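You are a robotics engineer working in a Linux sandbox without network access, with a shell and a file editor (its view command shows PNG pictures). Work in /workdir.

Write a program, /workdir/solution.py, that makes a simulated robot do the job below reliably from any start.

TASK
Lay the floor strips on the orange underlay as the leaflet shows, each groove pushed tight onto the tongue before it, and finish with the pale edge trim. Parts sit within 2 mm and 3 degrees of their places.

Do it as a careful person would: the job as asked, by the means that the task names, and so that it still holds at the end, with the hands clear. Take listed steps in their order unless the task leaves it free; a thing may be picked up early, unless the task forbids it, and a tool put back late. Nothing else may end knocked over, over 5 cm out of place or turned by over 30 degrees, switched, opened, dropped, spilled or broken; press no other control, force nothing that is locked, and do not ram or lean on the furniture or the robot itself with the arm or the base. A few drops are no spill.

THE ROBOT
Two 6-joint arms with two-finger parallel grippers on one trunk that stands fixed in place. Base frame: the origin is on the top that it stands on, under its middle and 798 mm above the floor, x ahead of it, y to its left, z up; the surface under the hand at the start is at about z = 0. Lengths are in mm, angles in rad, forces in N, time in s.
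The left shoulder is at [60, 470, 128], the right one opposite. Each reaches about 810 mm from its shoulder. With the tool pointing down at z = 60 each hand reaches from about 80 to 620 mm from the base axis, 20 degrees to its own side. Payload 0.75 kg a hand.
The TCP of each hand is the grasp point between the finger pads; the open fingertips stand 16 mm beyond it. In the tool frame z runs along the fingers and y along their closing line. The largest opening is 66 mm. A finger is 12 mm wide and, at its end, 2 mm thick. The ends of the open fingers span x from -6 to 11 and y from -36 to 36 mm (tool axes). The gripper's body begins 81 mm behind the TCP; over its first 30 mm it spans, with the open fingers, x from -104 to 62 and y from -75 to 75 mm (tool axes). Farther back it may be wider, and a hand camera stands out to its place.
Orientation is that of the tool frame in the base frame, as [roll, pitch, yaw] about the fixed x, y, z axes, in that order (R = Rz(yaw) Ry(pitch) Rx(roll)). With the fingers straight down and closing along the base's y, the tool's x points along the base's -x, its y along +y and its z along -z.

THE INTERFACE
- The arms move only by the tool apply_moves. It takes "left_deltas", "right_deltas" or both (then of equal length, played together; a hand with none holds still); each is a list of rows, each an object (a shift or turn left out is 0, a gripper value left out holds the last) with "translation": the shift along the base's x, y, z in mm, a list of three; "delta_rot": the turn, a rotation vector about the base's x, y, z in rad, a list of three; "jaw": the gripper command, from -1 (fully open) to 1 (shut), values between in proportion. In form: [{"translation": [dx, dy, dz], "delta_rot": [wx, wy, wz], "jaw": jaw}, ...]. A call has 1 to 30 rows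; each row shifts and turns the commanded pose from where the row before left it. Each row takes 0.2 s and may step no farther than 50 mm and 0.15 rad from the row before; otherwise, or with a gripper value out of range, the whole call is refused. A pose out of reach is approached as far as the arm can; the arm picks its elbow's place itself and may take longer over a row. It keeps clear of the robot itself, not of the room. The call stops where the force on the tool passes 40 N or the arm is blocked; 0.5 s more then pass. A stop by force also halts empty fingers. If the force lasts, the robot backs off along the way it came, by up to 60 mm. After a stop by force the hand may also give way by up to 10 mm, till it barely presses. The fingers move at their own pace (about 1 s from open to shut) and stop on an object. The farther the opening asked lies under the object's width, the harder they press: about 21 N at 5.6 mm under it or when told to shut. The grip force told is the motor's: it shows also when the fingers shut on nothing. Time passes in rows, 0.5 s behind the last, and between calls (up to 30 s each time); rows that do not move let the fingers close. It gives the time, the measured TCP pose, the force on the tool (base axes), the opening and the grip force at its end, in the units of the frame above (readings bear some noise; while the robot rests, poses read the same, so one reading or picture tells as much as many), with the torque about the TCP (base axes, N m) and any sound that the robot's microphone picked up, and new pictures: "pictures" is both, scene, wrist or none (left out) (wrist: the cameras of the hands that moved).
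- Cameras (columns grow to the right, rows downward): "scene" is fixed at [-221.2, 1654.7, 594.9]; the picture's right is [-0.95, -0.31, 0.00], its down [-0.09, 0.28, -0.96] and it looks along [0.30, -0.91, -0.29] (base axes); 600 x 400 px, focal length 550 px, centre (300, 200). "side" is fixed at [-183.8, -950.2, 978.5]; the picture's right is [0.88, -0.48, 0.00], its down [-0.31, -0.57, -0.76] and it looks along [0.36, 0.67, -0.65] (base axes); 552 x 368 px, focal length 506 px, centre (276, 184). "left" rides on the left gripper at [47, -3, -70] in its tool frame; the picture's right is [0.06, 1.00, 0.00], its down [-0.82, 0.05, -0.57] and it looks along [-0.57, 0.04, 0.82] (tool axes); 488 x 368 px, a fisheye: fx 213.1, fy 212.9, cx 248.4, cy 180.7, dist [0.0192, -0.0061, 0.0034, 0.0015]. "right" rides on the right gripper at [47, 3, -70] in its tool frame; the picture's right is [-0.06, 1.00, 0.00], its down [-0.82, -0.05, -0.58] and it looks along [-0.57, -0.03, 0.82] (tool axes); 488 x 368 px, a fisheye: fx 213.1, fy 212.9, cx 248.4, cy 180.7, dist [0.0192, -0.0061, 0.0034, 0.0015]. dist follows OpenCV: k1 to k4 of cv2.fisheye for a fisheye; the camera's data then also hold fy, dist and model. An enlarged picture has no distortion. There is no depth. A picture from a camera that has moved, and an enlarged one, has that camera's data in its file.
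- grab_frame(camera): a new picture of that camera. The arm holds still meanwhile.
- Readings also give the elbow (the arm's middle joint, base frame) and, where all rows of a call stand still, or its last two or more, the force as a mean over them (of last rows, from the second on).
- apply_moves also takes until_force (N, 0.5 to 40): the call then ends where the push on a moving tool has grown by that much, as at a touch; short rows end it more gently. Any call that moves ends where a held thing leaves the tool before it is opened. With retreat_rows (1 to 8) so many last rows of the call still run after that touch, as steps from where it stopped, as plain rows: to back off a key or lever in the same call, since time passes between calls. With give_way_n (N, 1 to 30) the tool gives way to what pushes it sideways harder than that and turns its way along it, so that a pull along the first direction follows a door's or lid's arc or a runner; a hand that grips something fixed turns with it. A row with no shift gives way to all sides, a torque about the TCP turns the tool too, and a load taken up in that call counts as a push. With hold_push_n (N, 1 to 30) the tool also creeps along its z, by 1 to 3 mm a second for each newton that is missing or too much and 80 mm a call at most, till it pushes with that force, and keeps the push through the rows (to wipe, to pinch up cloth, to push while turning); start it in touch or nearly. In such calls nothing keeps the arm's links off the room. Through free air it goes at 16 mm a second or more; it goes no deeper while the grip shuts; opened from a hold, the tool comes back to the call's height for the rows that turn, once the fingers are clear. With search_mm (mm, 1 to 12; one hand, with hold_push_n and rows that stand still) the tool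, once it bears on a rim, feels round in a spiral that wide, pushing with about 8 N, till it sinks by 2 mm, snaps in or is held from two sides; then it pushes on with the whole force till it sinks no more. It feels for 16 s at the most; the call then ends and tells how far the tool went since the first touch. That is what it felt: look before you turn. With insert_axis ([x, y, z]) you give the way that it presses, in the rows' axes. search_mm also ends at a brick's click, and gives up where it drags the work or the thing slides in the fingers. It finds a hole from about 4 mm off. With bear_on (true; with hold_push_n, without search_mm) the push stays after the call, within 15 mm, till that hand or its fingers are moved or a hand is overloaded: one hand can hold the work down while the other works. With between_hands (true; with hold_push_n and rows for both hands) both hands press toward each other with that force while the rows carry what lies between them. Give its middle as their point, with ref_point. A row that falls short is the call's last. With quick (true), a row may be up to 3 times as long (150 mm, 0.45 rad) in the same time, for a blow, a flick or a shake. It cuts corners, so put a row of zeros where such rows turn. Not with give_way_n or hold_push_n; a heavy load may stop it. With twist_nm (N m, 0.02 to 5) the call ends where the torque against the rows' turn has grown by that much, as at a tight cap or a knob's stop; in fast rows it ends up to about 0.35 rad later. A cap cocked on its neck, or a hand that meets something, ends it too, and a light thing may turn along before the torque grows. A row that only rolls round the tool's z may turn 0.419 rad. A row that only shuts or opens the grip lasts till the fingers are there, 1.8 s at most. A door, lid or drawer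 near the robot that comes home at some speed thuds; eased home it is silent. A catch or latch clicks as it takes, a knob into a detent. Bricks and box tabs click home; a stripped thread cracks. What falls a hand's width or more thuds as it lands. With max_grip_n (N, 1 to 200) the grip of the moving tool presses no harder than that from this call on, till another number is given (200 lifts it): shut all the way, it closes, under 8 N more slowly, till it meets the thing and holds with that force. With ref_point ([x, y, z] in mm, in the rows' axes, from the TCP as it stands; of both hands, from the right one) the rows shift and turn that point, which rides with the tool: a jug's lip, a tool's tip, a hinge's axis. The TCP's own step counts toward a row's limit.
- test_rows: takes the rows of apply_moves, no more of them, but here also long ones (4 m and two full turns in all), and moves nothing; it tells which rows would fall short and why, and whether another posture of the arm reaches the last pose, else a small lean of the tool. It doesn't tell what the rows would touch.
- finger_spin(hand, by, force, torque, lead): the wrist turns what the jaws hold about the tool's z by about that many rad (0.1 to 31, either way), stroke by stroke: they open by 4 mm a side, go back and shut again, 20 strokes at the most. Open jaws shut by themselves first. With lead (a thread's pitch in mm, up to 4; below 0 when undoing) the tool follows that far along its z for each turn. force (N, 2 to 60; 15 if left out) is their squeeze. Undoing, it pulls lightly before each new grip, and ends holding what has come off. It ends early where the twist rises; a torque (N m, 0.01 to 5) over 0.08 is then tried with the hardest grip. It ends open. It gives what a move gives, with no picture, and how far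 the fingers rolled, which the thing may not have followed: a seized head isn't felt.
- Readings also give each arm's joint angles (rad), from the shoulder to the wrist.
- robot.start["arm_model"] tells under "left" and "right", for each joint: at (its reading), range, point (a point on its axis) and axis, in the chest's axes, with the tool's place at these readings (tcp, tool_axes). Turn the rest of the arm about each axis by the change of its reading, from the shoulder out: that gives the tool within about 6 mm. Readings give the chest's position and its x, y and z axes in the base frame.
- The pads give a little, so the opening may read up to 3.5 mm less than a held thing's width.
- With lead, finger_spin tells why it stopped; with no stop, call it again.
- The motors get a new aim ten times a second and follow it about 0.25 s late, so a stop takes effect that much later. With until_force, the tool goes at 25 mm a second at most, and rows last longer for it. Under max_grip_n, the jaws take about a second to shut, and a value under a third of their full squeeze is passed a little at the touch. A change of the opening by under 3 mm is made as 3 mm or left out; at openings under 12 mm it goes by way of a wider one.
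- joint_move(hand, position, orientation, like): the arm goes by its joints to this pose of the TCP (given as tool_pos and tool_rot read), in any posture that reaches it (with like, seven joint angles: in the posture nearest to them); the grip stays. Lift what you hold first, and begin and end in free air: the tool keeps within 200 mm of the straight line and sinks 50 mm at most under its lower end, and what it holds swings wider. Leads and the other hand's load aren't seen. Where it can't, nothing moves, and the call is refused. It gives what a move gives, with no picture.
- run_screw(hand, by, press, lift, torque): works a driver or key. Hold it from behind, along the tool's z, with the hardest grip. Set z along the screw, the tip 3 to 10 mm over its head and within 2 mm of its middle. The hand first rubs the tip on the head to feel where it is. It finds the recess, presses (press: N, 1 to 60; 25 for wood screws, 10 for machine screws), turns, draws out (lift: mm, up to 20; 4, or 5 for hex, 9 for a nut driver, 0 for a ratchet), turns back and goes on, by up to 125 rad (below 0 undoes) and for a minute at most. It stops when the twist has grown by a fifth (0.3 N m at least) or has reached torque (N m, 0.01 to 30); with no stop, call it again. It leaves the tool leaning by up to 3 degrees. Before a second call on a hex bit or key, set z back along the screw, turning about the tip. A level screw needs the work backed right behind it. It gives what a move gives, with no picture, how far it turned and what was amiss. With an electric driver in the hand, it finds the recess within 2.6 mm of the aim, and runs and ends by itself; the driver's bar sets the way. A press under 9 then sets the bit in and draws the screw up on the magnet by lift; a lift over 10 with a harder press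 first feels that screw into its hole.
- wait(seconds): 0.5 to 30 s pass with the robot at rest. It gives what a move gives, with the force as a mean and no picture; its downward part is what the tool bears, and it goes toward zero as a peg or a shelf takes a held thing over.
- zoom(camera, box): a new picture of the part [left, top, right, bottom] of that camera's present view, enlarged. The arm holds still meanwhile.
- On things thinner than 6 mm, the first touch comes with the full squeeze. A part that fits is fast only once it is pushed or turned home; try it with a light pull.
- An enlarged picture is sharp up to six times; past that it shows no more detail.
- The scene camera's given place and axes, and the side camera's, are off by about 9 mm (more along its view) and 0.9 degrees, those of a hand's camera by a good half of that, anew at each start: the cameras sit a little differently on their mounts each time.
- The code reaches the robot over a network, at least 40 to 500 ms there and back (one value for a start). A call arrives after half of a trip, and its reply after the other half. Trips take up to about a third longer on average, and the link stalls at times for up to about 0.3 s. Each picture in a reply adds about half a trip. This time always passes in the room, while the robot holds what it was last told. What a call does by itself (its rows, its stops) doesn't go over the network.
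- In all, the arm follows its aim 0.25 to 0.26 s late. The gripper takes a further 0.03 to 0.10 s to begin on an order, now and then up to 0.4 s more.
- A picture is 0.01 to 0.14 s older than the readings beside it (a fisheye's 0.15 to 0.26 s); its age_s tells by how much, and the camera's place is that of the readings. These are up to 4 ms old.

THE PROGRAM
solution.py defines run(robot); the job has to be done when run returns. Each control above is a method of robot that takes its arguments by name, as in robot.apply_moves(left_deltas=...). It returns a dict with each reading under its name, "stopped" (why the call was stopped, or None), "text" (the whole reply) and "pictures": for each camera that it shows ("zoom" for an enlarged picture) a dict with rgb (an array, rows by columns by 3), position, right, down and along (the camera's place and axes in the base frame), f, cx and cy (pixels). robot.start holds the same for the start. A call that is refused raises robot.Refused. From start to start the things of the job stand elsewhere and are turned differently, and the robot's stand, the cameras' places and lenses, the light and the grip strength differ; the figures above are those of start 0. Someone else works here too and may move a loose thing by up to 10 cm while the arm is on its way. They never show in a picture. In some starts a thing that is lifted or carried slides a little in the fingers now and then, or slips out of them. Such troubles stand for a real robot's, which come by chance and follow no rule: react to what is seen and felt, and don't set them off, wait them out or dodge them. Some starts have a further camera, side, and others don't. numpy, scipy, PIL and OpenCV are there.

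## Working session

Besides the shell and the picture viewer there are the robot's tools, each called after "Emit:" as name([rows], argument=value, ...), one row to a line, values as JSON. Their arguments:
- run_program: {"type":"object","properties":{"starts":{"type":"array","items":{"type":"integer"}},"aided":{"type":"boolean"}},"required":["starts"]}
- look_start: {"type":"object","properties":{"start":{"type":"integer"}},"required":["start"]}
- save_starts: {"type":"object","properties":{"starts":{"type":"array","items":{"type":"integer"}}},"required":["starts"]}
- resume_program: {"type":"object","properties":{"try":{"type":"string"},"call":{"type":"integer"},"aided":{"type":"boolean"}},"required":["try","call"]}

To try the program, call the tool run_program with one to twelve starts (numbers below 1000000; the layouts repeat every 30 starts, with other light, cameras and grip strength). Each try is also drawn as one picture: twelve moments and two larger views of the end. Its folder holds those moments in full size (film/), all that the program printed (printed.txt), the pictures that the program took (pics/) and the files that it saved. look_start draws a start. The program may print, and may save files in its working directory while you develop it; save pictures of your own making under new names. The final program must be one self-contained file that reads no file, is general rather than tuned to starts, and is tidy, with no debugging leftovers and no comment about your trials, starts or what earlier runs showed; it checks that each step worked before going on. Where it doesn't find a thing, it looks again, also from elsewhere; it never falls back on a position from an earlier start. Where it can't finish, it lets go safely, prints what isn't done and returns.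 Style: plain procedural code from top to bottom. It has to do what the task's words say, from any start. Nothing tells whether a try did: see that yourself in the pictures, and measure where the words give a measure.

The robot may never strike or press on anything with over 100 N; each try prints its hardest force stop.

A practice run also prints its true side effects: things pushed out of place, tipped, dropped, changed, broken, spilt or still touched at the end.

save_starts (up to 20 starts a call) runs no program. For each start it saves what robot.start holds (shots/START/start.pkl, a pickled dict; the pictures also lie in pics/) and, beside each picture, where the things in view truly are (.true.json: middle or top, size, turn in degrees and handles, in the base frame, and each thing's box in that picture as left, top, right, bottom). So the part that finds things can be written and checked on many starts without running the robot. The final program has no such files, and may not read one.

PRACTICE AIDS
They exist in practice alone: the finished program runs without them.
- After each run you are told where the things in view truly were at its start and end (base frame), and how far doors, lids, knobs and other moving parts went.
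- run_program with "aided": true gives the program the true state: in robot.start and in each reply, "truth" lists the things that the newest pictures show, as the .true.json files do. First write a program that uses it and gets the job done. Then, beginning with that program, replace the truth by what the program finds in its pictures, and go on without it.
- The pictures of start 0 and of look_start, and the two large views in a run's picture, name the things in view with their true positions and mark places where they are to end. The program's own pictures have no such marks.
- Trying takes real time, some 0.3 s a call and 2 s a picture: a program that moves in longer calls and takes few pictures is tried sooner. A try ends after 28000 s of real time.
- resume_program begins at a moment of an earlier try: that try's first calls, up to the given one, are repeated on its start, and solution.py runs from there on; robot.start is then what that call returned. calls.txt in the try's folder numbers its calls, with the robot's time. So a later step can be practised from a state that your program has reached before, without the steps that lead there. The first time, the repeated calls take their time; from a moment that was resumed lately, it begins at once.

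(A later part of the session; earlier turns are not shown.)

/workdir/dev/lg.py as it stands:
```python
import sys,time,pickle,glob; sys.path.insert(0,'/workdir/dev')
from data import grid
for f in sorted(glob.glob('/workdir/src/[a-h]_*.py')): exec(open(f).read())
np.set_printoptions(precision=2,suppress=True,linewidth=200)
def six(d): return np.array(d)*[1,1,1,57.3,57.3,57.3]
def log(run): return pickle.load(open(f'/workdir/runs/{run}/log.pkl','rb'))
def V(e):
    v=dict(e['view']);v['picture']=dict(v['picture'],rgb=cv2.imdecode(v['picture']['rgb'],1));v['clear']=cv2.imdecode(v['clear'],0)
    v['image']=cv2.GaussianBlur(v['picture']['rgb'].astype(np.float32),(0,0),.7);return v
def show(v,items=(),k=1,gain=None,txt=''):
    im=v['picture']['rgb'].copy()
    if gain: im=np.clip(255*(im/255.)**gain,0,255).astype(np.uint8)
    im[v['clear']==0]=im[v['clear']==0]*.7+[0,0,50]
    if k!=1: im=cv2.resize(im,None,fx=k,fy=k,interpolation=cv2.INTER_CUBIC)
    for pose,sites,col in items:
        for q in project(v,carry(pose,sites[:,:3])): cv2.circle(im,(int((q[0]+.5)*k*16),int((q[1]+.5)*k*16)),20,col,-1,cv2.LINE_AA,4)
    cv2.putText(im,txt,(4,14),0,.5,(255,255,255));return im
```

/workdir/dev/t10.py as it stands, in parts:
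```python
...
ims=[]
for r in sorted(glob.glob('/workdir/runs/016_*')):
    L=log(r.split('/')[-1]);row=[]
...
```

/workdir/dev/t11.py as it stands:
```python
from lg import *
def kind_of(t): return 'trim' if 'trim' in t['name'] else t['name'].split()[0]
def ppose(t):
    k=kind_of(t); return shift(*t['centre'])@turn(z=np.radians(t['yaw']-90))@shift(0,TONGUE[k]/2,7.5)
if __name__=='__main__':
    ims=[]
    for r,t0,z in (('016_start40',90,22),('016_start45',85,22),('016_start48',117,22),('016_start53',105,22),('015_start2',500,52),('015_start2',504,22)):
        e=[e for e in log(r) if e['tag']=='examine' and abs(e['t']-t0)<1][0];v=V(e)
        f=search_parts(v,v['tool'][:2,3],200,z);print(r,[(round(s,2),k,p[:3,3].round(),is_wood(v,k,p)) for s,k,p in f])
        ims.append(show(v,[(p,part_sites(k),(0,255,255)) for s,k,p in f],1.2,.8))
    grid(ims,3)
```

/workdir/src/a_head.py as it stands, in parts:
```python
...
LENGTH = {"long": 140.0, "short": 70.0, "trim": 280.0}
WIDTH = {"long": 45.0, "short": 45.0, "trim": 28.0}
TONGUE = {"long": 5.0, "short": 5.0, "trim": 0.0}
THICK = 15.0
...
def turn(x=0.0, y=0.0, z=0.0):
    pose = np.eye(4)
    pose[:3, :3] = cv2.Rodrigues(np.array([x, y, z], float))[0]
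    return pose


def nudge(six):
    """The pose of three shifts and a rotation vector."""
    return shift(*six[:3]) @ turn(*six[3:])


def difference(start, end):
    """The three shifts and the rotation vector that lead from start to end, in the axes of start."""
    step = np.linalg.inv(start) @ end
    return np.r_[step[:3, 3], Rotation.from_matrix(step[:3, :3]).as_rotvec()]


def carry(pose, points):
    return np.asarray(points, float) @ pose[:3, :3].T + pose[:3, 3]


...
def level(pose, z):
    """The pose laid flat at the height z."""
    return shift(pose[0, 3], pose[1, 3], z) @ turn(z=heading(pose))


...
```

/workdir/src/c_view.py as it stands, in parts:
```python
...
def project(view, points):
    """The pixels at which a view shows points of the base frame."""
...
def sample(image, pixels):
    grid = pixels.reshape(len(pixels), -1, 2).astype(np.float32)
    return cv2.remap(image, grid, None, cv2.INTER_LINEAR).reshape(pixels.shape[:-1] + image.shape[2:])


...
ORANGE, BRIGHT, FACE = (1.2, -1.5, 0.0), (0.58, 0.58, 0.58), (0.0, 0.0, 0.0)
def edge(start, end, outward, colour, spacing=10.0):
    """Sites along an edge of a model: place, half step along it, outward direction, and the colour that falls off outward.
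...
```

View /workdir/v1.png

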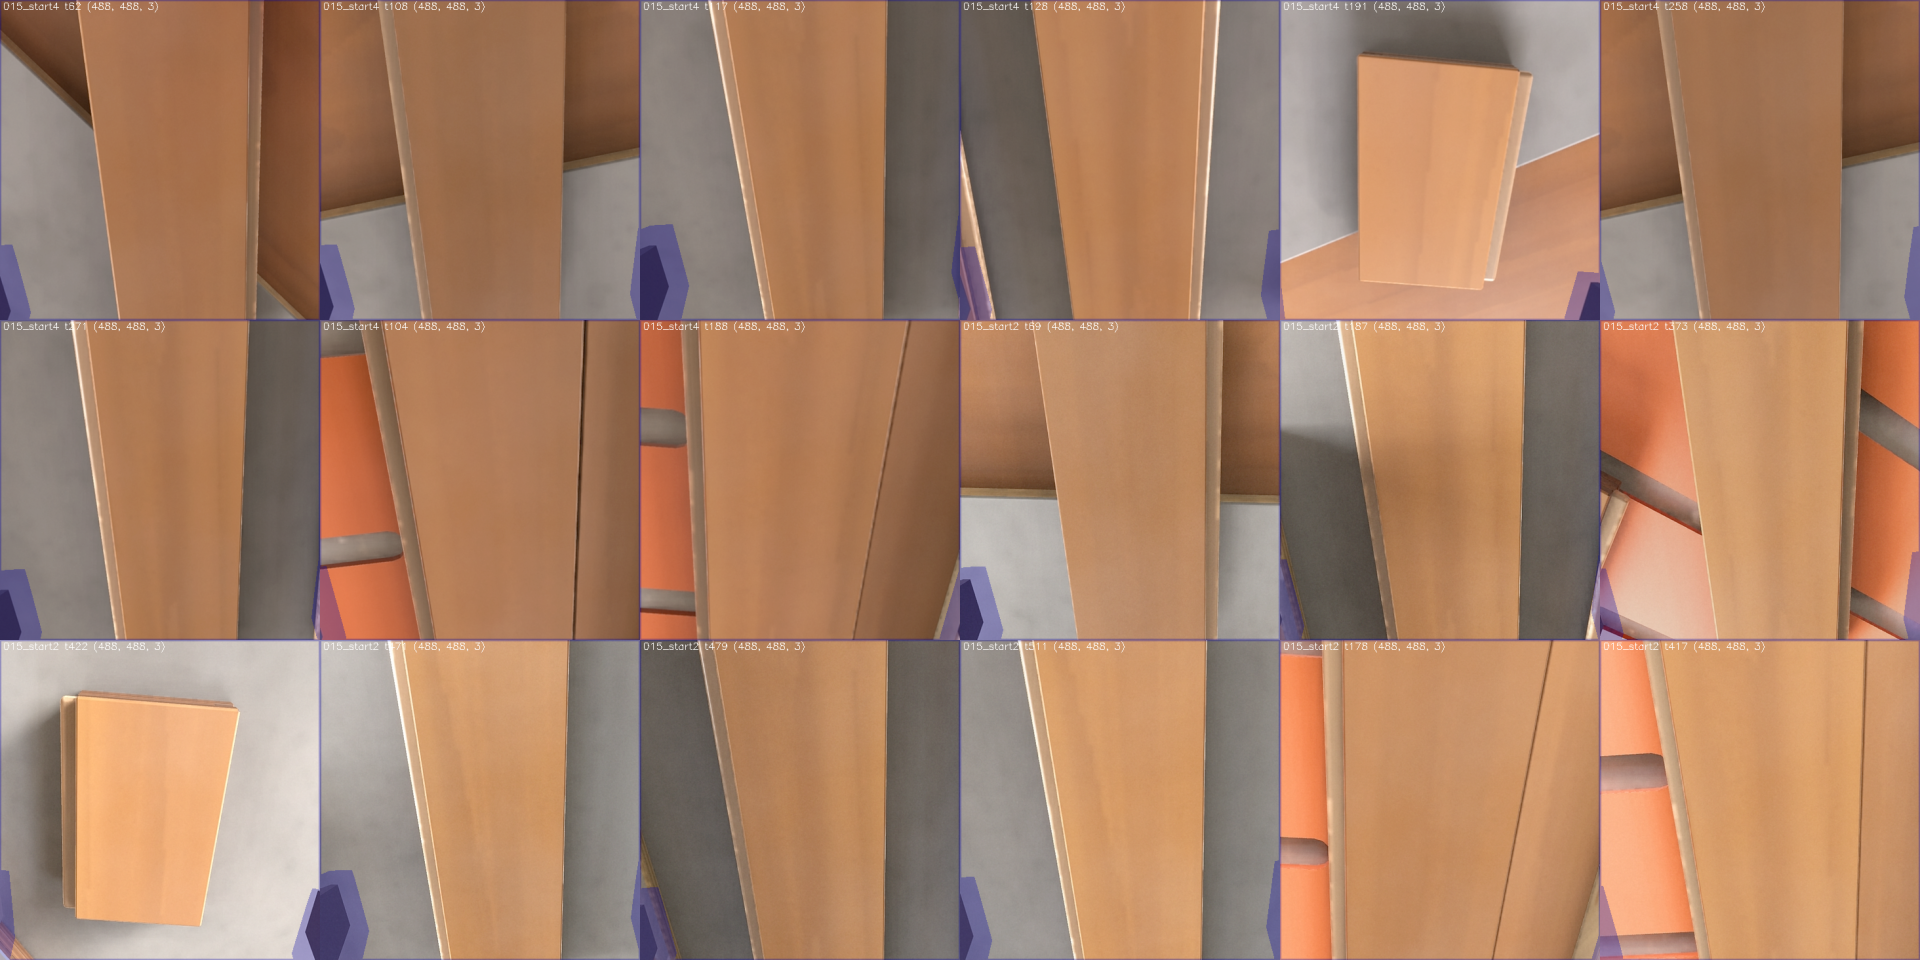

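```bash
cd /workdir && cp -r src dev/src_v1 && cat > dev/n1.py <<'E'
from t11 import *
def look_across(view, pose, sites, reach, count):
    """Looks across each site, as far as reach (mm), in so many steps."""
    points = carry(pose, sites[:, :3])
    pixels = project(view, points)
    along = project(view, points + sites[:, 3:6] @ pose[:3, :3].T) - pixels
    outward = project(view, points + sites[:, 6:9] @ pose[:3, :3].T) - pixels
    normal = along[:, ::-1] * [-1, 1] / np.maximum(np.linalg.norm(along, axis=1, keepdims=True), 1e-9)
    scale = (normal * outward).sum(1)
    normal *= np.sign(scale)[:, None]
    span = np.clip(np.abs(scale) * reach, 2.0, count)
    steps = np.linspace(-1, 1, count) * (span[:, None] + 1.5)
    lines = pixels[:, None] + np.linspace(-0.8, 0.8, 5)[:, None] * along[:, None]
    probes = lines[:, :, None] + steps[:, None, :, None] * normal[:, None, None]
    colours = sample(view["image"], probes).mean(1)
    usable = sample(view["clear"], probes).all(1)
    seen = usable[:, count // 2 - 3:count // 2 + 4].all(1) & (np.abs(scale) > 0.25)
    fall = -np.gradient(np.log(colours + 12), axis=1) / (steps[:, 1:2] - steps[:, :1])[..., None]
    change = np.linalg.norm(fall - 0.6 * fall.mean(2, keepdims=True), axis=2) * 2
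    peaks = (change == ndimage.maximum_filter1d(change, 3, axis=1)) & ndimage.minimum_filter1d(usable, 3, axis=1)
    slope = np.stack([((project(view, points + 0.1 * axis) - pixels) * normal).sum(1) / 0.1 for axis in pose[:3, :3].T], 1)
    return seen, steps, change*peaks, np.c_[slope, np.cross(sites[:, :3], slope)], usable

def part_sites2(view, kind, pose):
    eye = carry(np.linalg.inv(pose), view["camera"][:3, 3])
    half = np.array([LENGTH[kind], WIDTH[kind], 0]) / 2
    sites, lines = [], []
    for number, outward in enumerate(np.array([(1, 0, 0), (-1, 0, 0), (0, 1, 0), (0, -1, 0)], float)):
        along = np.abs(outward[[1, 0, 2]]) * (half - 3)
        slant = (eye @ outward - half @ np.abs(outward)) / max(eye[2], 20)
        ledges = [(0, 0)] + [(TONGUE[kind], 5.3), (TONGUE[kind], 10)] * bool(outward[1] < 0 and TONGUE[kind]) + [(0, THICK)]
        shown = -9
        for out, down in ledges:
            if out + down * slant > shown + 2:
                shown = out + down * slant
                middle = outward * (half + out) - (0, 0, down)
                new = edge(middle - along, middle + along, outward, FACE, 5 if number < 2 else 8)
                sites += new; lines += [number if down == 0 else 4 + (out > 0 and down < 6)] * len(new)
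    return np.array(sites), np.array(lines)
S0=.02
def seek(view, kind, pose, freedom):
    chance = np.random.default_rng(0)
    start, freedom = pose, np.array(freedom, float)
    for spread, blurs in ((freedom, np.geomspace(1.6, 0.6, 10)), (np.minimum(freedom, (1.5, 1, 1, .03, .02, .015)), np.geomspace(0.7, 0.4, 6))):
        sites, lines = part_sites2(view, kind, pose)
        reach = 2.5 * max(spread[:2]) + 4
        seen, steps, strength, jacobian, usable = look_across(view, pose, sites, reach, 101)
        worth = np.clip(strength - .008, 0, None); worth = worth / (worth + S0)
        pitch = steps[:, 1] - steps[:, 0]
        each = np.arange(len(sites))
        offset = difference(start, pose)
        crowd = chance.normal(size=(3000, 6)) * spread
        for blur in blurs:
            sigma = blur / reach * 50
            k = np.arange(-int(2.5 * sigma) - 1, int(2.5 * sigma) + 2)
            table = np.max([np.roll(worth, j, 1) * np.exp(-0.5 * (j / sigma) ** 2) for j in k], 0)
            table = np.where(usable, table, 0.25); table[:, [0, -1]] = 0
            index = np.clip(crowd @ (jacobian / pitch[:, None]).T + 50.5, 0, 100).astype(int)
            merit = table[each, index].sum(1) - 0.5 * np.square((crowd + offset) / freedom).sum(1)
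            order = np.argsort(-merit)[:150]; best = crowd[order]
            crowd = np.r_[best, np.repeat(best, 8, 0) + chance.multivariate_normal(np.zeros(6), np.cov(best.T), 1200) * chance.choice([.15, .4, 1], (1200, 1))]
        pose = pose @ nudge(best[0])
    got = table[each, index[order[0]]]
    share = [got[seen & (lines == k)].mean() if (seen & (lines == k)).sum() >= 2 else np.nan for k in range(6)]
    return pose, merit[order[0]] - 0.25 * len(sites), np.array(share)
def err(t,p):
    d=six(difference(ppose(t),p)); return np.r_[d[:3], d[3:5] if abs(d[5])<90 else (np.nan,np.nan), d[5]]
if __name__=='__main__':
    R=[]
    for r in sorted(glob.glob('/workdir/runs/016_*')):
        L=log(r.split('/')[-1])
        for i,e in enumerate(L):
            if e['tag']!='tongue': continue
            t=e['target'];k=e['kind'];v=V(L[i-1]);z=V(e);p=e['pose']@turn(z=np.pi*(e['side']<0))
            t0=time.time()
            a=[seek(v,k,p@turn(z=w),(3,3,4,.06,.06,.03)) for w in (0,np.pi)]
            b=[seek(z,k,q[0],(1,2.5,4,.05,.03,.02)) for q in a]
            R.append((err(t,p),err(t,a[0][0]),err(t,b[0][0]),a[0][1]-a[1][1],b[0][1]-b[1][1],t['tilt']))
            print(r[-2:],'t%3d'%e['t'],k[0],'%2d'%t['tilt'],R[-1][0].round(1),R[-1][1].round(1),R[-1][2].round(1),'%5.1f %5.1f'%R[-1][3:5],b[0][2][[2,3,5]],b[1][2][[2,3,5]],'%.2f'%(time.time()-t0))
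    for j in range(3):
        E=np.array([x[j] for x in R if x[5]<2]);print(np.nanmean(E,0),np.nanstd(E,0),np.nanmax(abs(E),0))
E
cd dev && python3 n1.py
```

```text
31 t 55 s  0 [-5.1  1.7  1.  -0.  -0.2  0.2] [-5.2  1.9  2.3 -0.4  0.7  0.2] [-5.6  1.9  1.6 -0.9  0.3  0.3]   5.1   4.6 [0.92 0.87 0.94] [0.89 0.91 0.37] 0.07
31 t 57 s  0 [ 4.6  1.1  1.6  0.  -0.3 -0.5] [ 4.7  1.3  2.8 -1.4 -1.2 -0.5] [ 5.1  1.2  2.2 -1.1 -0.6 -0.3]   4.7   6.7 [0.93 0.88 0.91] [0.94 0.92 0.01] 0.06
31 t 61 s  8 [-5.4  3.3  1.7  0.2 -6.5  0.1] [-5.7  3.3  1.9  1.3 -8.8  0. ] [-5.8  3.4  2.   1.2 -8.3  0.3]   5.2   7.0 [0.91 0.92 0.94] [0.93 0.92 0.06] 0.06
31 t 63 s  0 [ 4.5 -4.5 -1.   0.4  0.7  0.2] [ 4.8 -4.1  0.5 -0.9  1.6 -0.3] [ 4.4 -4.7 -0.4 -0.4  1.5  0. ]   2.1   5.3 [0.9  0.87 0.92] [0.87 0.92 0.2 ] 0.06
31 t 97 l  0 [-7.8 -3.5 -1.8 -0.1  0.2  0.6] [-7.6 -3.3  0.1 -2.5  0.9  0.4] [-7.5 -3.4 -0.2 -2.   0.7  0.5]   0.7   7.2 [0.9  0.87 0.92] [0.86 0.91 0.38] 0.08
31 t103 l  0 [-6.8 -3.6  1.  -0.4 -0.6  0.4] [-6.7 -3.4  3.4 -0.7 -0.8  0.5] [-6.6 -3.6  0.9  0.7  0.1  0.6]   8.4   7.0 [0.91 0.85 0.93] [0.85 0.92 0.38] 0.08
31 t108 l  0 [-0.6 -8.5  6.1 -1.4  5.5  0.6] [-1.5 -6.9  1.3 -6.5  2.  -0.3] [-1.4 -7.5 -1.1 -4.8  1.2 -0. ]  -0.4   8.0 [0.9  0.85 0.92] [0.78 0.89 0.46] 0.08
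31 t112 l  0 [-6.5 -1.8  0.8  0.1 -0.5  0.5] [-6.3 -2.   3.7 -0.1  0.   0.7] [-6.5 -1.7  1.1 -1.8  0.1  0.5]   5.1   7.6 [0.9  0.87 0.91] [0.89 0.91 0.3 ] 0.08
31 t118 l  0 [-6.7 -2.6  3.7 -0.3  3.8  0.8] [-7.3 -1.9  0.4  5.9  1.3  0. ] [-7.2 -2.   0.9  4.4  0.7  0.2]   3.8   6.2 [0.9  0.88 0.88] [0.88 0.92 0.41] 0.08
31 t121 l  0 [ 7.1  3.3  0.8  0.8 -0.4  0.2] [ 7.2  3.4  2.8 -3.8 -0.1  0.3] [ 7.3  3.6  1.3 -3.9  0.   0.3]   7.2   9.1 [0.93 0.87 0.94] [0.95 0.18 0.92] 0.08
35 t 54 s  0 [ 3.1 -1.1  0.9 -1.1 -0.8  0.2] [ 3.3 -0.5 -0.9  0.4 -1.6  0.7] [ 3.1 -1.7  1.2  0.1 -0.8  0.7]   2.6   5.8 [0.92 0.88 0.93] [0.89 0.92 0.16] 0.06
35 t 56 s 11 [-2.4  5.6  1.2 -7.3  4.  -0.3] [ -1.7   5.6   3.8 -11.5   2.6  -0.2] [ -2.2   5.1   3.1 -12.5   2.6  -0.1]   2.8   5.4 [0.95 0.9  0.79] [0.95 0.95 0.01] 0.06
35 t 58 s  0 [ 2.4 -2.6  1.2  0.5  0.9  1.1] [ 1.2 -2.3  3.8 -1.4 -0.4  0.9] [ 1.4 -2.3  2.4  0.  -1.7  1.1]   3.5   5.6 [0.92 0.88 0.94] [0.91 0.92 0.13] 0.06
35 t 64 s  0 [ 3.8 -3.5 -1.7  0.   1.6  1.1] [ 5.  -3.4 -0.7  3.3  1.1  1.2] [ 3.8 -3.3  2.   1.6  1.3  0.9]   1.3   5.5 [0.92 0.86 0.94] [0.83 0.93 0.13] 0.06
35 t 92 l  0 [-0.8 -1.3  2.8  0.2  4.2  1.8] [-1.9 -0.5 -2.   4.6  0.9  1.3] [-1.7 -0.5 -0.3  4.3  0.4  1.3]   2.1   7.1 [0.91 0.93 0.91] [0.92 0.92 0.37] 0.09
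35 t 97 l  0 [-2.4  0.2  0.   1.  -1.3  1.2] [-1.5  1.1 -1.8  4.9  0.9  1.2] [-1.4  0.1 -2.1  3.9  0.9  1.3]   5.6   8.6 [0.91 0.9  0.9 ] [0.9  0.89 0.29] 0.09
35 t100 l  7 [ 0.7 -4.   0.8  4.3 -4.9  0.8] [ 0.9 -4.4  0.2  5.1 -2.4  0.5] [ 1.2 -4.  -0.   3.5 -4.4  0.8]   6.0   7.9 [0.88 0.86 0.92] [0.87 0.92 0.16] 0.09
35 t103 l  0 [-3.5  0.9 -1.  -1.2  0.5  0.9] [-3.5  0.9  0.6 -2.5 -0.8  0.7] [-3.9  0.3 -0.3 -1.7 -0.3  0.8]   9.3  10.4 [0.92 0.88 0.91] [0.89 0.93 0.05] 0.09
35 t107 l  0 [-1.4 -3.2  2.6  0.8  3.9  1.8] [-2.3 -2.6 -1.7  4.9  0.9  1.2] [-2.1 -2.7 -0.8  4.4  0.8  1.1]   3.7   7.4 [0.92 0.92 0.9 ] [0.91 0.89 0.39] 0.09
35 t113 l  0 [ 4.1  2.5 -0.9  0.1  0.4  1.2] [ 4.2  2.7  1.2 -1.7  1.2  1.3] [ 3.9  2.6 -0.7 -1.6  0.6  1.3]   9.7  10.4 [0.94 0.87 0.93] [0.91 0.94 0.08] 0.09
37 t 59 s  8 [-3.7 -4.9  0.2  2.9  6.   0.2] [-3.9 -4.5  0.7  1.8  5.5  0.3] [-3.9 -5.1 -0.3  4.7  5.   0.6]   2.9   4.2 [0.92 0.82 0.91] [0.82 0.93 0.34] 0.07
37 t 65 s  0 [-6.5  0.5  0.9 -0.4 -1.4  0.4] [-7.5  1.4 -2.7  2.1  1.4 -0.1] [-7.2  0.8 -1.8  1.6  1.2  0.3]   2.5   4.2 [0.88 0.86 0.87] [0.9  0.92 0.2 ] 0.07
37 t 70 s  0 [-4.7  3.3  1.7 -0.   0.7  0.8] [-5.2  3.3  2.9  0.1  0.3  0.6] [-4.7  3.5  2.   0.2  1.   0.7]   2.6   5.2 [0.94 0.85 0.94] [0.85 0.94 0.31] 0.07
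37 t 73 s  0 [ 2.4 -6.5  1.3  0.6  0.6 -0. ] [ 3.7 -6.4  3.2  1.3  1.9  0. ] [ 2.3 -6.5  1.2  0.4  0.5  0.3]   3.9   6.7 [0.91 0.86 0.87] [0.88 0.9  0.09] 0.07
37 t104 l  0 [-7.4 -0.5 -0.1  0.3  0.6  0.7] [-7.4 -0.2  0.7 -2.7  0.8  0.7] [-7.6  0.  -0.8 -2.7 -0.   0.8]   3.2   8.0 [0.94 0.87 0.95] [0.85 0.94 0.3 ] 0.09
37 t111 l  0 [-7.3 -1.   3.8  0.6 -4.4  0.1] [-6.7 -0.4  2.2  1.5 -0.9  0.9] [-6.6 -0.2  0.1  0.7 -0.3  0.9]   5.2  11.4 [0.92 0.88 0.95] [0.81 0.91 0.23] 0.09
37 t115 l  0 [-0.4  7.5 -1.4 -0.7 -1.1  0.6] [-0.7  7.4 -0.7 -3.  -1.1  0.6] [-0.8  7.4 -0.8 -2.3 -1.1  0.7]   8.2   9.4 [0.93 0.88 0.93] [0.87 0.93 0.1 ] 0.09
37 t119 l  0 [-6.8 -0.8  0.   0.7 -1.   0.6] [-6.7 -0.6  1.  -1.1 -2.7  0.3] [-6.8 -0.7  0.2 -1.1 -1.1  0.6]   4.5   8.5 [0.92 0.83 0.9 ] [0.85 0.9  0.21] 0.09
37 t126 l  0 [-5.6 -1.2  2.1 -0.2  3.9  1.3] [-6.8 -0.7 -0.9  6.2  0.6  0.7] [-6.8 -0.8 -0.1  5.4  0.3  0.7]   1.8   8.2 [0.94 0.88 0.9 ] [0.91 0.9  0.31] 0.09
37 t135 l  0 [-2.1 -6.4 -1.4  1.7 -0.   0.6] [-1.7 -5.6 -1.1 -5.7  0.8  0.9] [-1.5 -5.8 -1.7 -5.   0.7  0.8]   2.0   6.8 [0.94 0.89 0.95] [0.91 0.94 0.37] 0.09
38 t 62 s  0 [-3.7 -6.7 -3.2 -1.6 -0.2  0.6] [-4.5 -6.1 -5.1  1.  -1.3  0.6] [-3.9 -6.9 -3.   0.4 -1.1  1. ]   2.3   5.4 [0.88 0.83 0.9 ] [0.92 0.89 0.14] 0.07
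38 t 69 s 13 [-0.5 -8.3  0.7  4.5 -1.9  1.2] [-0.9 -5.9 -1.9  4.3  0.9  0.8] [-0.8 -6.5 -0.9  9.7  0.7  0.6]  -1.3   1.6 [0.87 0.84 0.95] [0.81 0.82 0.19] 0.07
38 t 73 s  0 [ 6.  -3.  -3.   0.5  0.3  0.8] [ 5.8 -3.  -2.9  0.6 -1.8  0.3] [ 5.9 -2.9 -3.  -0.3  0.6  0.7]   3.9   8.2 [0.91 0.86 0.87] [0.83 0.91 0.08] 0.07
38 t 78 s  0 [ 2.5 -6.1 -2.6  0.5  0.9  0.6] [ 3.8 -5.4  0.6  4.5  1.1  0.5] [ 3.9 -6.4  0.1  2.3  1.3  0.5]   0.7   3.9 [0.86 0.8  0.89] [0.79 0.91 0.34] 0.06
38 t107 l  0 [-5.3 -5.4  1.1 -0.6  1.2  0.6] [-6.1 -5.  -0.3  4.7  0.3  0.6] [-6.2 -5.2  0.4  3.5  0.4  0.5]   4.1   7.9 [0.91 0.92 0.9 ] [0.92 0.91 0.31] 0.09
38 t114 l  0 [-6.1 -5.6  1.3  0.  -0.6  0.6] [-5.5 -5.3  3.1 -2.3 -0.   0.6] [-5.9 -5.   0.1 -4.2  0.2  0.7]   9.7   8.7 [0.93 0.91 0.95] [0.88 0.93 0.29] 0.09
38 t117 l  0 [ 7.2 -2.8  1.3  0.3  0.2  0.6] [ 7.1 -2.6  2.7 -1.8 -0.2  0.6] [ 7.  -2.7  1.3 -1.6  0.   0.6]   5.6   9.7 [0.93 0.85 0.94] [0.85 0.92 0.2 ] 0.08
38 t121 l  0 [-6.8 -6.1  1.7 -0.7 -0.9  0.7] [-6.  -5.3 -1.4  2.1  0.6  0.6] [-5.9 -5.9  0.   2.6  0.7  0.8]   6.4   9.2 [0.93 0.93 0.92] [0.9  0.93 0.22] 0.09
38 t127 l  0 [-5.8 -5.3  1.7 -0.9  1.2  0.8] [-6.4 -4.8  0.5  4.7 -0.1  0.9] [-6.3 -5.   1.4  3.8 -0.2  0.8]   1.6   7.1 [0.93 0.92 0.91] [0.91 0.89 0.35] 0.09
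38 t136 l  0 [-1.4 -8.4  2.4  0.2 -0.  -0.1] [-0.9 -8.1  2.3  4.9  0.7 -0.3] [-0.8 -8.4  2.4  4.9  0.2 -0.1]   3.1   7.0 [0.95 0.91 0.91] [0.91 0.94 0.34] 0.09
39 t 58 s  0 [-2.7 -0.2  0.3 -0.3 -0.9  0.1] [-3.6 -0.5 -0.2  0.5 -0.2  0. ] [-2.9 -0.2  1.5 -0.5  0.4  0.4]   5.6   7.3 [0.92 0.9  0.91] [0.9  0.92 0.  ] 0.06
39 t 64 s  0 [-1.7 -2.2  0.2  0.9  0.4  0.7] [-1.6 -2.2  0.4 -0.6  2.2  0.2] [-1.2 -2.4  1.2 -0.2  0.5  0.6]   4.9   5.9 [0.87 0.88 0.85] [0.88 0.84 0.06] 0.07
39 t 69 s 10 [-2.6  0.6 -1.  -4.8 -2.3  0.6] [-3.2  0.3  2.2 -5.8 -2.3  0.4] [-2.4  1.  -0.5 -9.3 -3.   0.3]   5.8   6.0 [0.92 0.94 0.87] [0.94 0.91 0.06] 0.06
39 t 71 s  0 [ 1.1  1.7 -1.5  0.7  2.3  0.2] [ 2.3  2.2  0.6  3.9  1.7 -0.1] [ 1.4  1.7 -0.4  2.9  1.7 -0.3]   0.6   3.0 [0.88 0.85 0.83] [0.85 0.85 0.4 ] 0.06
39 t100 l  0 [ 1.   1.5 -0.8  0.1 -0.1  0.8] [ 1.2  1.8  0.8 -1.6  0.7  0.8] [ 1.2  1.9 -0.3 -1.2  0.7  0.8]   5.4   7.6 [0.93 0.89 0.93] [0.89 0.93 0.32] 0.08
39 t106 l  0 [ 0.7  0.9 -0.5  1.  -0.4  0.8] [0.9 0.8 1.5 1.4 0.1 0.8] [ 0.8  1.1 -0.   0.5  0.1  0.9]   8.4   8.5 [0.93 0.84 0.93] [0.88 0.92 0.13] 0.08
39 t109 l  0 [-0.7 -0.3  3.1  0.6 -5.2 -0.3] [ 0.7  0.8  1.  -2.4 -0.8  0.8] [ 0.5  1.  -0.8 -4.5 -0.3  0.7]   5.1  11.7 [0.93 0.88 0.94] [0.63 0.92 0.24] 0.08
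39 t112 l  0 [ 0.8 -0.1  0.9  0.3 -0.4  0.9] [ 0.9  0.2  2.7 -1.8 -0.3  0.8] [ 0.8  0.4  0.4 -3.9 -0.2  0.7]   4.8   9.6 [0.93 0.88 0.94] [0.88 0.92 0.09] 0.08
39 t114 l  0 [ 0.3  1.1  0.3  0.5 -0.4  0.4] [-0.2  0.9  0.5  0.5 -0.7  0.6] [-0.1  1.3  1.3 -0.6 -0.6  0.5]  11.2  10.2 [0.92 0.89 0.91] [0.87 0.92 0.02] 0.08
39 t117 l 10 [ 0.3  0.8 -0.6 -4.1 -3.3  1. ] [ 0.7  1.9 -3.8 -4.5 -4.5  0.6] [ 0.6  1.4 -3.1 -4.5 -4.4  0.9]   5.5  10.4 [0.95 0.92 0.92] [0.91 0.93 0.15] 0.08
40 t 68 s  0 [ 0.8  2.7 -2.  -0.1 -0.9 -0.1] [-0.4  3.  -0.2 -2.5 -2.4 -0.4] [-0.5  3.  -0.2 -0.5 -2.2 -0.1]   3.4   6.1 [0.89 0.88 0.92] [0.85 0.92 0.19] 0.06
40 t 79 s 10 [ 1.8  0.4 -2.8 -4.2 -7.5 -0.3] [ 2.2  0.5 -1.3 -5.7 -8.4 -0.2] [ 2.2  0.2 -0.9 -6.  -9.1 -0.2]   3.0   6.8 [0.94 0.88 0.91] [0.96 0.91 0.01] 0.07
40 t 87 s  0 [ 2.   0.1 -2.2  0.8 -0.9 -0.7] [ 1.1 -0.  -0.9 -0.8 -2.7 -0.8] [ 0.8  0.1 -0.7 -0.2 -3.  -0.7]   4.9   6.8 [0.91 0.85 0.89] [0.94 0.92 0.  ] 0.07
40 t 90 s  7 [-0. -0.  0.  0.  0. -0.] [-1.3 -0.6  1.5  1.4  4.7 -0.1] [-1.5 -1.1  0.7  3.7  5.1 -0.4]   2.5   3.4 [0.94 0.84 0.96] [0.82 0.94 0.52] 0.07
40 t122 l  0 [-2.9 -2.4 -1.7  0.4  0.7 -0.7] [-3.  -2.3  0.  -0.2  0.3 -0.7] [-2.9 -2.3 -1.6 -1.4  0.1 -0.7]   9.9   9.4 [0.94 0.9  0.94] [0.9  0.93 0.15] 0.08
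40 t125 l  0 [ 3.1  0.4  1.4  0.3 -5.1 -0.7] [ 4.3  1.   0.5  0.2 -1.4  0.3] [ 4.5  1.  -1.3  0.9 -0.6  0.3]   7.0  10.2 [0.91 0.89 0.95] [0.82 0.92 0.26] 0.08
40 t132 l  0 [ 5.2 -3.5 -2.7 -0.7 -0.2 -0.1] [ 4.9 -2.8 -1.7 -4.8 -1.1  0. ] [ 5.1 -2.9 -3.1 -3.8 -0.6 -0.1]   3.2   8.8 [0.93 0.87 0.94] [0.85 0.94 0.26] 0.09
40 t138 l  0 [ 2.1  2.1  2.8  1.5 -4.8 -0.7] [ 4.1  3.4 -2.9  4.4 -0.9  0. ] [ 4.2  3.  -1.3  4.3 -0.2  0.2]   5.0  10.8 [0.93 0.92 0.92] [0.85 0.94 0.17] 0.09
40 t141 l  0 [ 2.8  1.8  3.5  0.7 -5.7 -0.9] [ 4.7  3.3 -2.9  3.8 -0.1  0.1] [ 4.7  2.9 -2.2  3.5 -0.2  0.2]   3.9  10.9 [0.91 0.9  0.91] [0.75 0.91 0.36] 0.09
40 t144 l  0 [ 3.9  1.5  2.7  1.  -4.9 -0.7] [ 4.9  2.3  1.6 -0.8 -1.6 -0.1] [ 5.1  2.3 -0.2 -0.1 -0.6  0.2]   7.4   8.7 [0.92 0.85 0.94] [0.77 0.93 0.39] 0.09
42 t 60 s  0 [ 0.  -5.7 -0.8  1.6  0.5  0.8] [ 0.4 -5.  -3.1  3.4 -0.6  0.8] [ 0.4 -5.2 -1.8  1.8 -0.5  1.2]  -1.9   9.6 [0.87 0.87 0.83] [0.89 0.89 0.17] 0.07
42 t 70 s  0 [-4.9 -2.6 -1.6 -0.8  0.4  0.6] [-4.6 -2.8 -0.6  1.7  0.8  0.4] [-4.8 -2.9 -1.5  0.1  0.4  0.3]   3.5   7.8 [0.89 0.89 0.86] [0.88 0.88 0.01] 0.07
42 t 76 s  0 [-8.1  0.3 -0.  -0.4 -1.1  0.7] [-8.6  0.1  1.7  0.3 -1.8  0.7] [-8.6  0.4  0.6 -0.2 -2.   0.9]   5.0   7.0 [0.85 0.88 0.88] [0.87 0.87 0.  ] 0.07
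42 t 79 s 10 [ 3.2  7.5 -1.5 -5.9  6.5  0.1] [ 3.6  7.5 -0.  -8.   6.2  0.2] [ 3.5  7.2  0.1 -7.7  5.8  0.2]   3.7   6.8 [0.92 0.88 0.92] [0.89 0.91 0.07] 0.07
42 t120 l  0 [-7.7 -5.8  2.4 -0.9  0.1  0.9] [-8.  -5.4  2.9 -2.2  0.2  0.9] [-8.2 -5.3  1.5 -3.2 -0.3  1. ]   6.9   9.4 [0.94 0.89 0.95] [0.89 0.91 0.26] 0.09
42 t127 l  0 [-8.2 -6.3  4.   0.2 -0.5  1. ] [-8.1 -6.1  5.3 -0.7 -0.3  1. ] [-8.2 -6.1  4.2 -0.1 -0.2  1.1]   7.3   7.7 [0.93 0.88 0.95] [0.9  0.92 0.21] 0.09
42 t129 l  7 [ 9.8 -3.3  4.8  3.1 -4.2  0.6] [ 9.5 -3.2  5.4  2.9 -4.1  0.5] [ 9.7 -3.2  4.2  3.7 -4.2  1. ]   7.9   9.4 [0.94 0.89 0.95] [0.9  0.94 0.17] 0.09
42 t133 l  0 [-7.2 -8.   2.4 -0.2 -0.4  1. ] [-7.1 -7.7  3.7 -3.3 -0.4  0.9] [-7.2 -7.4  1.4 -3.8 -0.4  1.2]   5.8   9.8 [0.9  0.9  0.95] [0.86 0.94 0.12] 0.09
42 t139 l  0 [-9.8 -7.6  3.2 -0.4 -0.3  1.1] [-9.2 -7.3  1.8  4.3 -0.6  1.2] [-9.1 -7.3  2.8  3.7 -0.5  1.1]   2.6   7.6 [0.94 0.92 0.92] [0.91 0.94 0.29] 0.10
42 t146 l  0 [ 9.9  7.9  2.7  1.1 -0.2  0.8] [ 9.9  8.   4.7 -1.3  1.   0.8] [10.   7.9  3.5 -1.1 -0.1  0.8]   8.6  12.2 [0.93 0.86 0.96] [0.96 0.   0.93] 0.09
45 t 68 s  8 [ 0.7  1.7  2.7 -1.2 -8.1 -0.6] [ 0.3  1.7  3.8 -4.  -8.8 -1.2] [ 0.6  1.7  3.7 -2.8 -7.9 -0.7]   4.3   6.9 [0.92 0.88 0.94] [0.88 0.91 0.04] 0.07
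45 t 71 s  0 [-0.6 -0.5  3.1  0.  -0.  -0.4] [ 0.3  0.3  4.4  4.1  1.7 -0.6] [ 0.5 -0.6  4.1  1.7  1.9 -0.7]   0.0   5.6 [0.88 0.87 0.93] [0.9  0.88 0.23] 0.07
45 t 76 s  0 [ 1.   2.7  3.3 -0.3 -0.1 -1. ] [-0.3  2.8  5.  -0.1 -1.5 -1.1] [-0.4  2.9  4.3 -0.3 -2.5 -1. ]   3.3   3.7 [0.91 0.85 0.89] [0.86 0.89 0.43] 0.06
45 t 84 s  0 [0. 0. 0. 0. 0. 0.] [ 3.   0.8  3.4  0.6 -0.1 -0.5] [ 2.8  0.7  3.2  0.2 -0.6 -0.5]   3.6   7.0 [0.92 0.9  0.88] [0.91 0.92 0.03] 0.07
45 t124 l  0 [ 2.3  0.1  1.1 -1.6  1.  -0.3] [ 2.3  0.2  3.1  0.2  0.1 -0.4] [ 2.5  0.8  0.6 -3.2 -0.  -0.3]   1.0   6.6 [0.94 0.88 0.96] [0.86 0.95 0.32] 0.09
45 t131 l  0 [ 3.8 -0.3  1.7 -0.9  0.  -0.3] [ 4.1 -0.1  3.  -1.2  0.4 -0.3] [ 4.4 -0.1  2.  -0.2  0.6 -0.4]   7.3   7.6 [0.94 0.88 0.94] [0.92 0.92 0.33] 0.09
45 t135 l  6 [-1.  -4.6  2.2  2.4  5.3 -1. ] [-1.  -4.3  3.7  1.5  4.7 -0.9] [-1.2 -4.6  1.7  1.8  5.  -0.9]   7.4   8.7 [0.95 0.91 0.96] [0.92 0.95 0.28] 0.09
45 t139 l  0 [ 2.8  1.8  2.3  0.8  0.  -0.4] [ 3.   1.7  3.8  0.2 -0.8 -0.3] [ 3.1  1.7  2.7  0.5 -0.5 -0.1]   5.0   8.6 [0.93 0.89 0.96] [0.86 0.95 0.25] 0.09
45 t142 l  0 [ 3.1  2.2  2.5 -0.9 -0.5 -0.5] [ 4.1  2.7  0.2  2.7  0.8 -0.3] [ 4.   2.1  0.6  3.   0.9 -0.3]   4.2   6.8 [0.93 0.92 0.93] [0.92 0.94 0.36] 0.09
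45 t146 l  0 [ 5.2  1.3  2.9  1.5  0.2 -1.1] [ 6.   1.9  0.8  4.2  0.9 -1.1] [ 6.2  1.5  2.   3.8  0.8 -1.1]   7.8   8.0 [0.94 0.93 0.94] [0.92 0.92 0.3 ] 0.09
48 t 65 s  0 [-1.4 -2.2  0.6 -0.7  0.3 -0.5] [-2.4 -2.1  3.  -1.   1.1 -0.4] [-1.4 -2.1  0.9 -0.   0.8 -0.4]   1.3   4.9 [0.93 0.8  0.91] [0.85 0.88 0.22] 0.07
48 t 71 s  0 [-0.6  2.2  0.4  0.4  0.3 -0.8] [-1.6  2.2  2.2 -2.6 -0.3 -0.6] [-0.5  2.3  0.6 -0.5  0.5 -0.7]   3.2   6.6 [0.9  0.89 0.86] [0.87 0.92 0.03] 0.07
48 t 74 s  0 [-0.1 -1.6  0.1  0.5 -0.7  0. ] [ 0.6 -0.9 -0.   4.3 -0.3 -0. ] [-0.  -1.5  0.7  0.3 -0.8  0.1]  -0.3   3.1 [0.92 0.84 0.9 ] [0.82 0.91 0.44] 0.07
48 t 79 s  0 [-1.2  0.3 -0.6 -0.7 -1.1  0.1] [-0.4  0.2  0.3 -1.2 -2.9  0.2] [-1.5  0.2 -0.6 -0.8 -2.   0.2]   0.6   5.4 [0.87 0.82 0.91] [0.82 0.88 0.34] 0.07
48 t107 l  0 [-3.5 -1.4  0.8  0.  -0.6  0.5] [-3.5 -1.1  1.6 -1.4 -0.5  0.5] [-3.6 -0.9  0.6 -2.2 -0.7  0.5]   3.0   6.2 [0.94 0.82 0.95] [0.82 0.94 0.36] 0.09
48 t114 l  0 [-2.7 -1.9  1.  -0.  -0.5  0.4] [-2.3 -2.   3.1  1.   0.2  0.6] [-2.5 -2.   1.1  1.1 -0.1  0.6]   8.4   7.7 [0.93 0.84 0.94] [0.85 0.91 0.32] 0.09
48 t117 l  8 [ 0. -0.  0.  0.  0.  0.] [2.  3.2 1.6 2.  2.  1.2] [1.9 3.1 0.8 3.8 2.1 1.2]   8.0   8.7 [0.88 0.89 0.96] [0.9  0.93 0.2 ] 0.09
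48 t121 l  0 [-1.9 -2.7  0.   0.2 -0.5  0.4] [-2.  -2.4  1.2 -3.3 -1.4  0.3] [-2.  -2.5 -0.4 -3.  -1.4  0.7]   7.6   7.8 [0.91 0.86 0.95] [0.87 0.93 0.26] 0.09
48 t123 l  0 [-2.4 -3.2  0.3  0.4 -0.7  0.4] [-1.8 -2.6 -2.   4.6 -0.9  0.4] [-2.  -3.1  0.9  1.2 -0.5  0.4]   3.8   4.8 [0.94 0.81 0.92] [0.83 0.93 0.42] 0.09
48 t126 l  0 [-2.6 -4.  -0.5  0.3 -0.7  0.4] [-2.1 -3.6 -1.5  3.7 -0.   0.5] [-1.8 -3.9 -1.   4.4 -0.2  0.5]   1.2   6.9 [0.94 0.85 0.88] [0.85 0.93 0.38] 0.09
53 t 57 s  0 [-12.8   5.5   2.2  -0.3  -0.1   0.1] [-12.9   6.2   0.6   2.2  -1.7   0.3] [-12.8   5.8   1.4   2.   -1.8   0.3]   0.0   3.0 [0.83 0.92 0.83] [0.9  0.86 0.41] 0.07
53 t 61 s 12 [ -4.5 -13.6   4.    2.1   8.7   0.5] [ -4.  -13.    4.6   0.1  11.4   0.5] [ -4.5 -13.5   4.1   1.8  11.6   0.3]   2.4   4.0 [0.88 0.84 0.93] [0.86 0.91 0.38] 0.07
53 t 67 s  0 [ -5.7 -13.3   1.1  -0.7  -0.4   0.1] [ -6.3 -13.    2.7  -1.2   0.2  -0. ] [ -6.2 -13.    1.6  -0.3   0.3   0.1]   1.6   4.6 [0.92 0.85 0.91] [0.84 0.92 0.36] 0.07
53 t 72 s  8 [ -7.6 -12.1   7.6   0.2  -0.4  -0.2] [ -8.2 -10.9   3.8   1.4   4.6   0.3] [ -8.8 -11.4   2.4   2.8   5.9   0.2]   1.5   4.5 [0.89 0.85 0.96] [0.83 0.83 0.5 ] 0.07
53 t 97 l  0 [-5.4  4.8 -0.  -0.4  0.6  0.1] [-5.2  4.9  2.9  0.1  0.8 -0. ] [-5.3  5.2  0.3 -1.3  0.4  0.3]   2.7   6.9 [0.93 0.8  0.93] [0.84 0.93 0.29] 0.09
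53 t103 l  0 [-4.2  4.7  1.   1.2 -1.4  0.1] [-3.9  4.9  3.  -1.4 -0.8  0.3] [-3.7  5.1  0.6  0.6 -0.2  0.4]   7.0   8.6 [0.91 0.9  0.95] [0.9  0.91 0.31] 0.10
53 t105 l  0 [ 0.  0.  0.  0.  0. -0.] [ 4.7 -4.6  2.8 -2.2 -0.9  0. ] [ 4.8 -4.8 -0.9 -2.6 -0.5 -0.1]  10.2   9.3 [0.92 0.9  0.95] [0.89 0.9  0.19] 0.09
53 t108 l  0 [-3.9  6.3  0.4 -0.1 -0.7  0.3] [-3.4  7.1 -2.2  3.9  0.3  0.3] [-3.5  7.  -2.   3.4 -0.2  0.3]   5.5  10.1 [0.93 0.87 0.89] [0.93 0.17 0.91] 0.09
53 t114 l  0 [-3.6  6.4  3.8 -0.5  4.6  1. ] [-5.2  7.4 -2.   5.4  0.3  0.3] [-5.2  7.  -1.3  3.  -0.   0.2]   7.3  11.0 [0.93 0.9  0.9 ] [0.53 0.92 0.36] 0.09
53 t124 l  0 [-1.4 -8.4 -1.   0.3 -0.  -0.4] [-1.2 -8.   0.4 -4.2 -0.1 -0.6] [-1.4 -8.5 -0.8 -2.   0.2 -0.4]   6.4   8.7 [0.94 0.84 0.93] [0.85 0.94 0.23] 0.09
[-1.43 -1.25  0.79  0.07 -0.14  0.32] [4.44 3.96 1.83 0.7  1.89 0.62] [12.84 13.28  6.12  1.69  5.75  1.81]
[-1.25 -0.93  0.91  0.45 -0.08  0.3 ] [4.71 3.96 2.15 2.92 1.11 0.55] [12.93 13.02  5.25  6.52  2.94  1.27]
[-1.27 -1.06  0.35  0.13 -0.07  0.38] [4.68 4.   1.6  2.51 0.91 0.55] [12.84 12.98  4.27  5.39  2.97  1.33]
```

```bash
cd /workdir/dev && cat > n2.py <<'E'
from n1 import *
import n1
D=[]
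for r in sorted(glob.glob('/workdir/runs/016_*')):
    L=log(r.split('/')[-1])
    for i,e in enumerate(L):
        if e['tag']=='tongue' and e['target']['tilt']==0:
            v=V(L[i-1]);z=V(e);k=e['kind'];p=level(e['pose']@turn(z=np.pi*(e['side']<0)),24)
            p=seek(v,k,p,(4,4,3,.003,.003,.03))[0];p=seek(z,k,p,(1,2.5,3,.003,.003,.02))[0]
            D.append((k,z,p))
D.sort(key=lambda d:carry(np.linalg.inv(d[2]),d[1]['camera'][:3,3])[1])
rows=[]
for k,z,p in D:
    y,x=np.meshgrid(np.r_[np.arange(-33,-17,.025),np.arange(17,33,.025)],np.arange(-20,20,1.))
    im=sample(z['picture']['rgb'].astype(np.float32),project(z,carry(p,np.stack([x,y,0*x],-1)))).mean(0)
    im=np.repeat(im[None],10,0);im=np.clip(im*170/im[0,600].max(),0,255).astype(np.uint8)
    eye=carry(np.linalg.inv(p),z['camera'][:3,3])
    s=(eye[1]+22.5)/eye[2]
    for yy,c in ((-22.5,(0,255,0)),(-27.5+5.3*(eye[1]+27.5)/eye[2],(0,0,255))): im[:4,int((yy+33)/.025)]=c
    im[:4,640+int(5.5/.025)]=(0,255,0)
    cv2.putText(im,'%d'%eye[1],(600,9),0,.35,(0,0,0));rows.append(im)
cv2.imwrite('/workdir/v1.png',np.concatenate(rows)[...,::-1])
E
python3 n2.py
```

```text
(no output)
```

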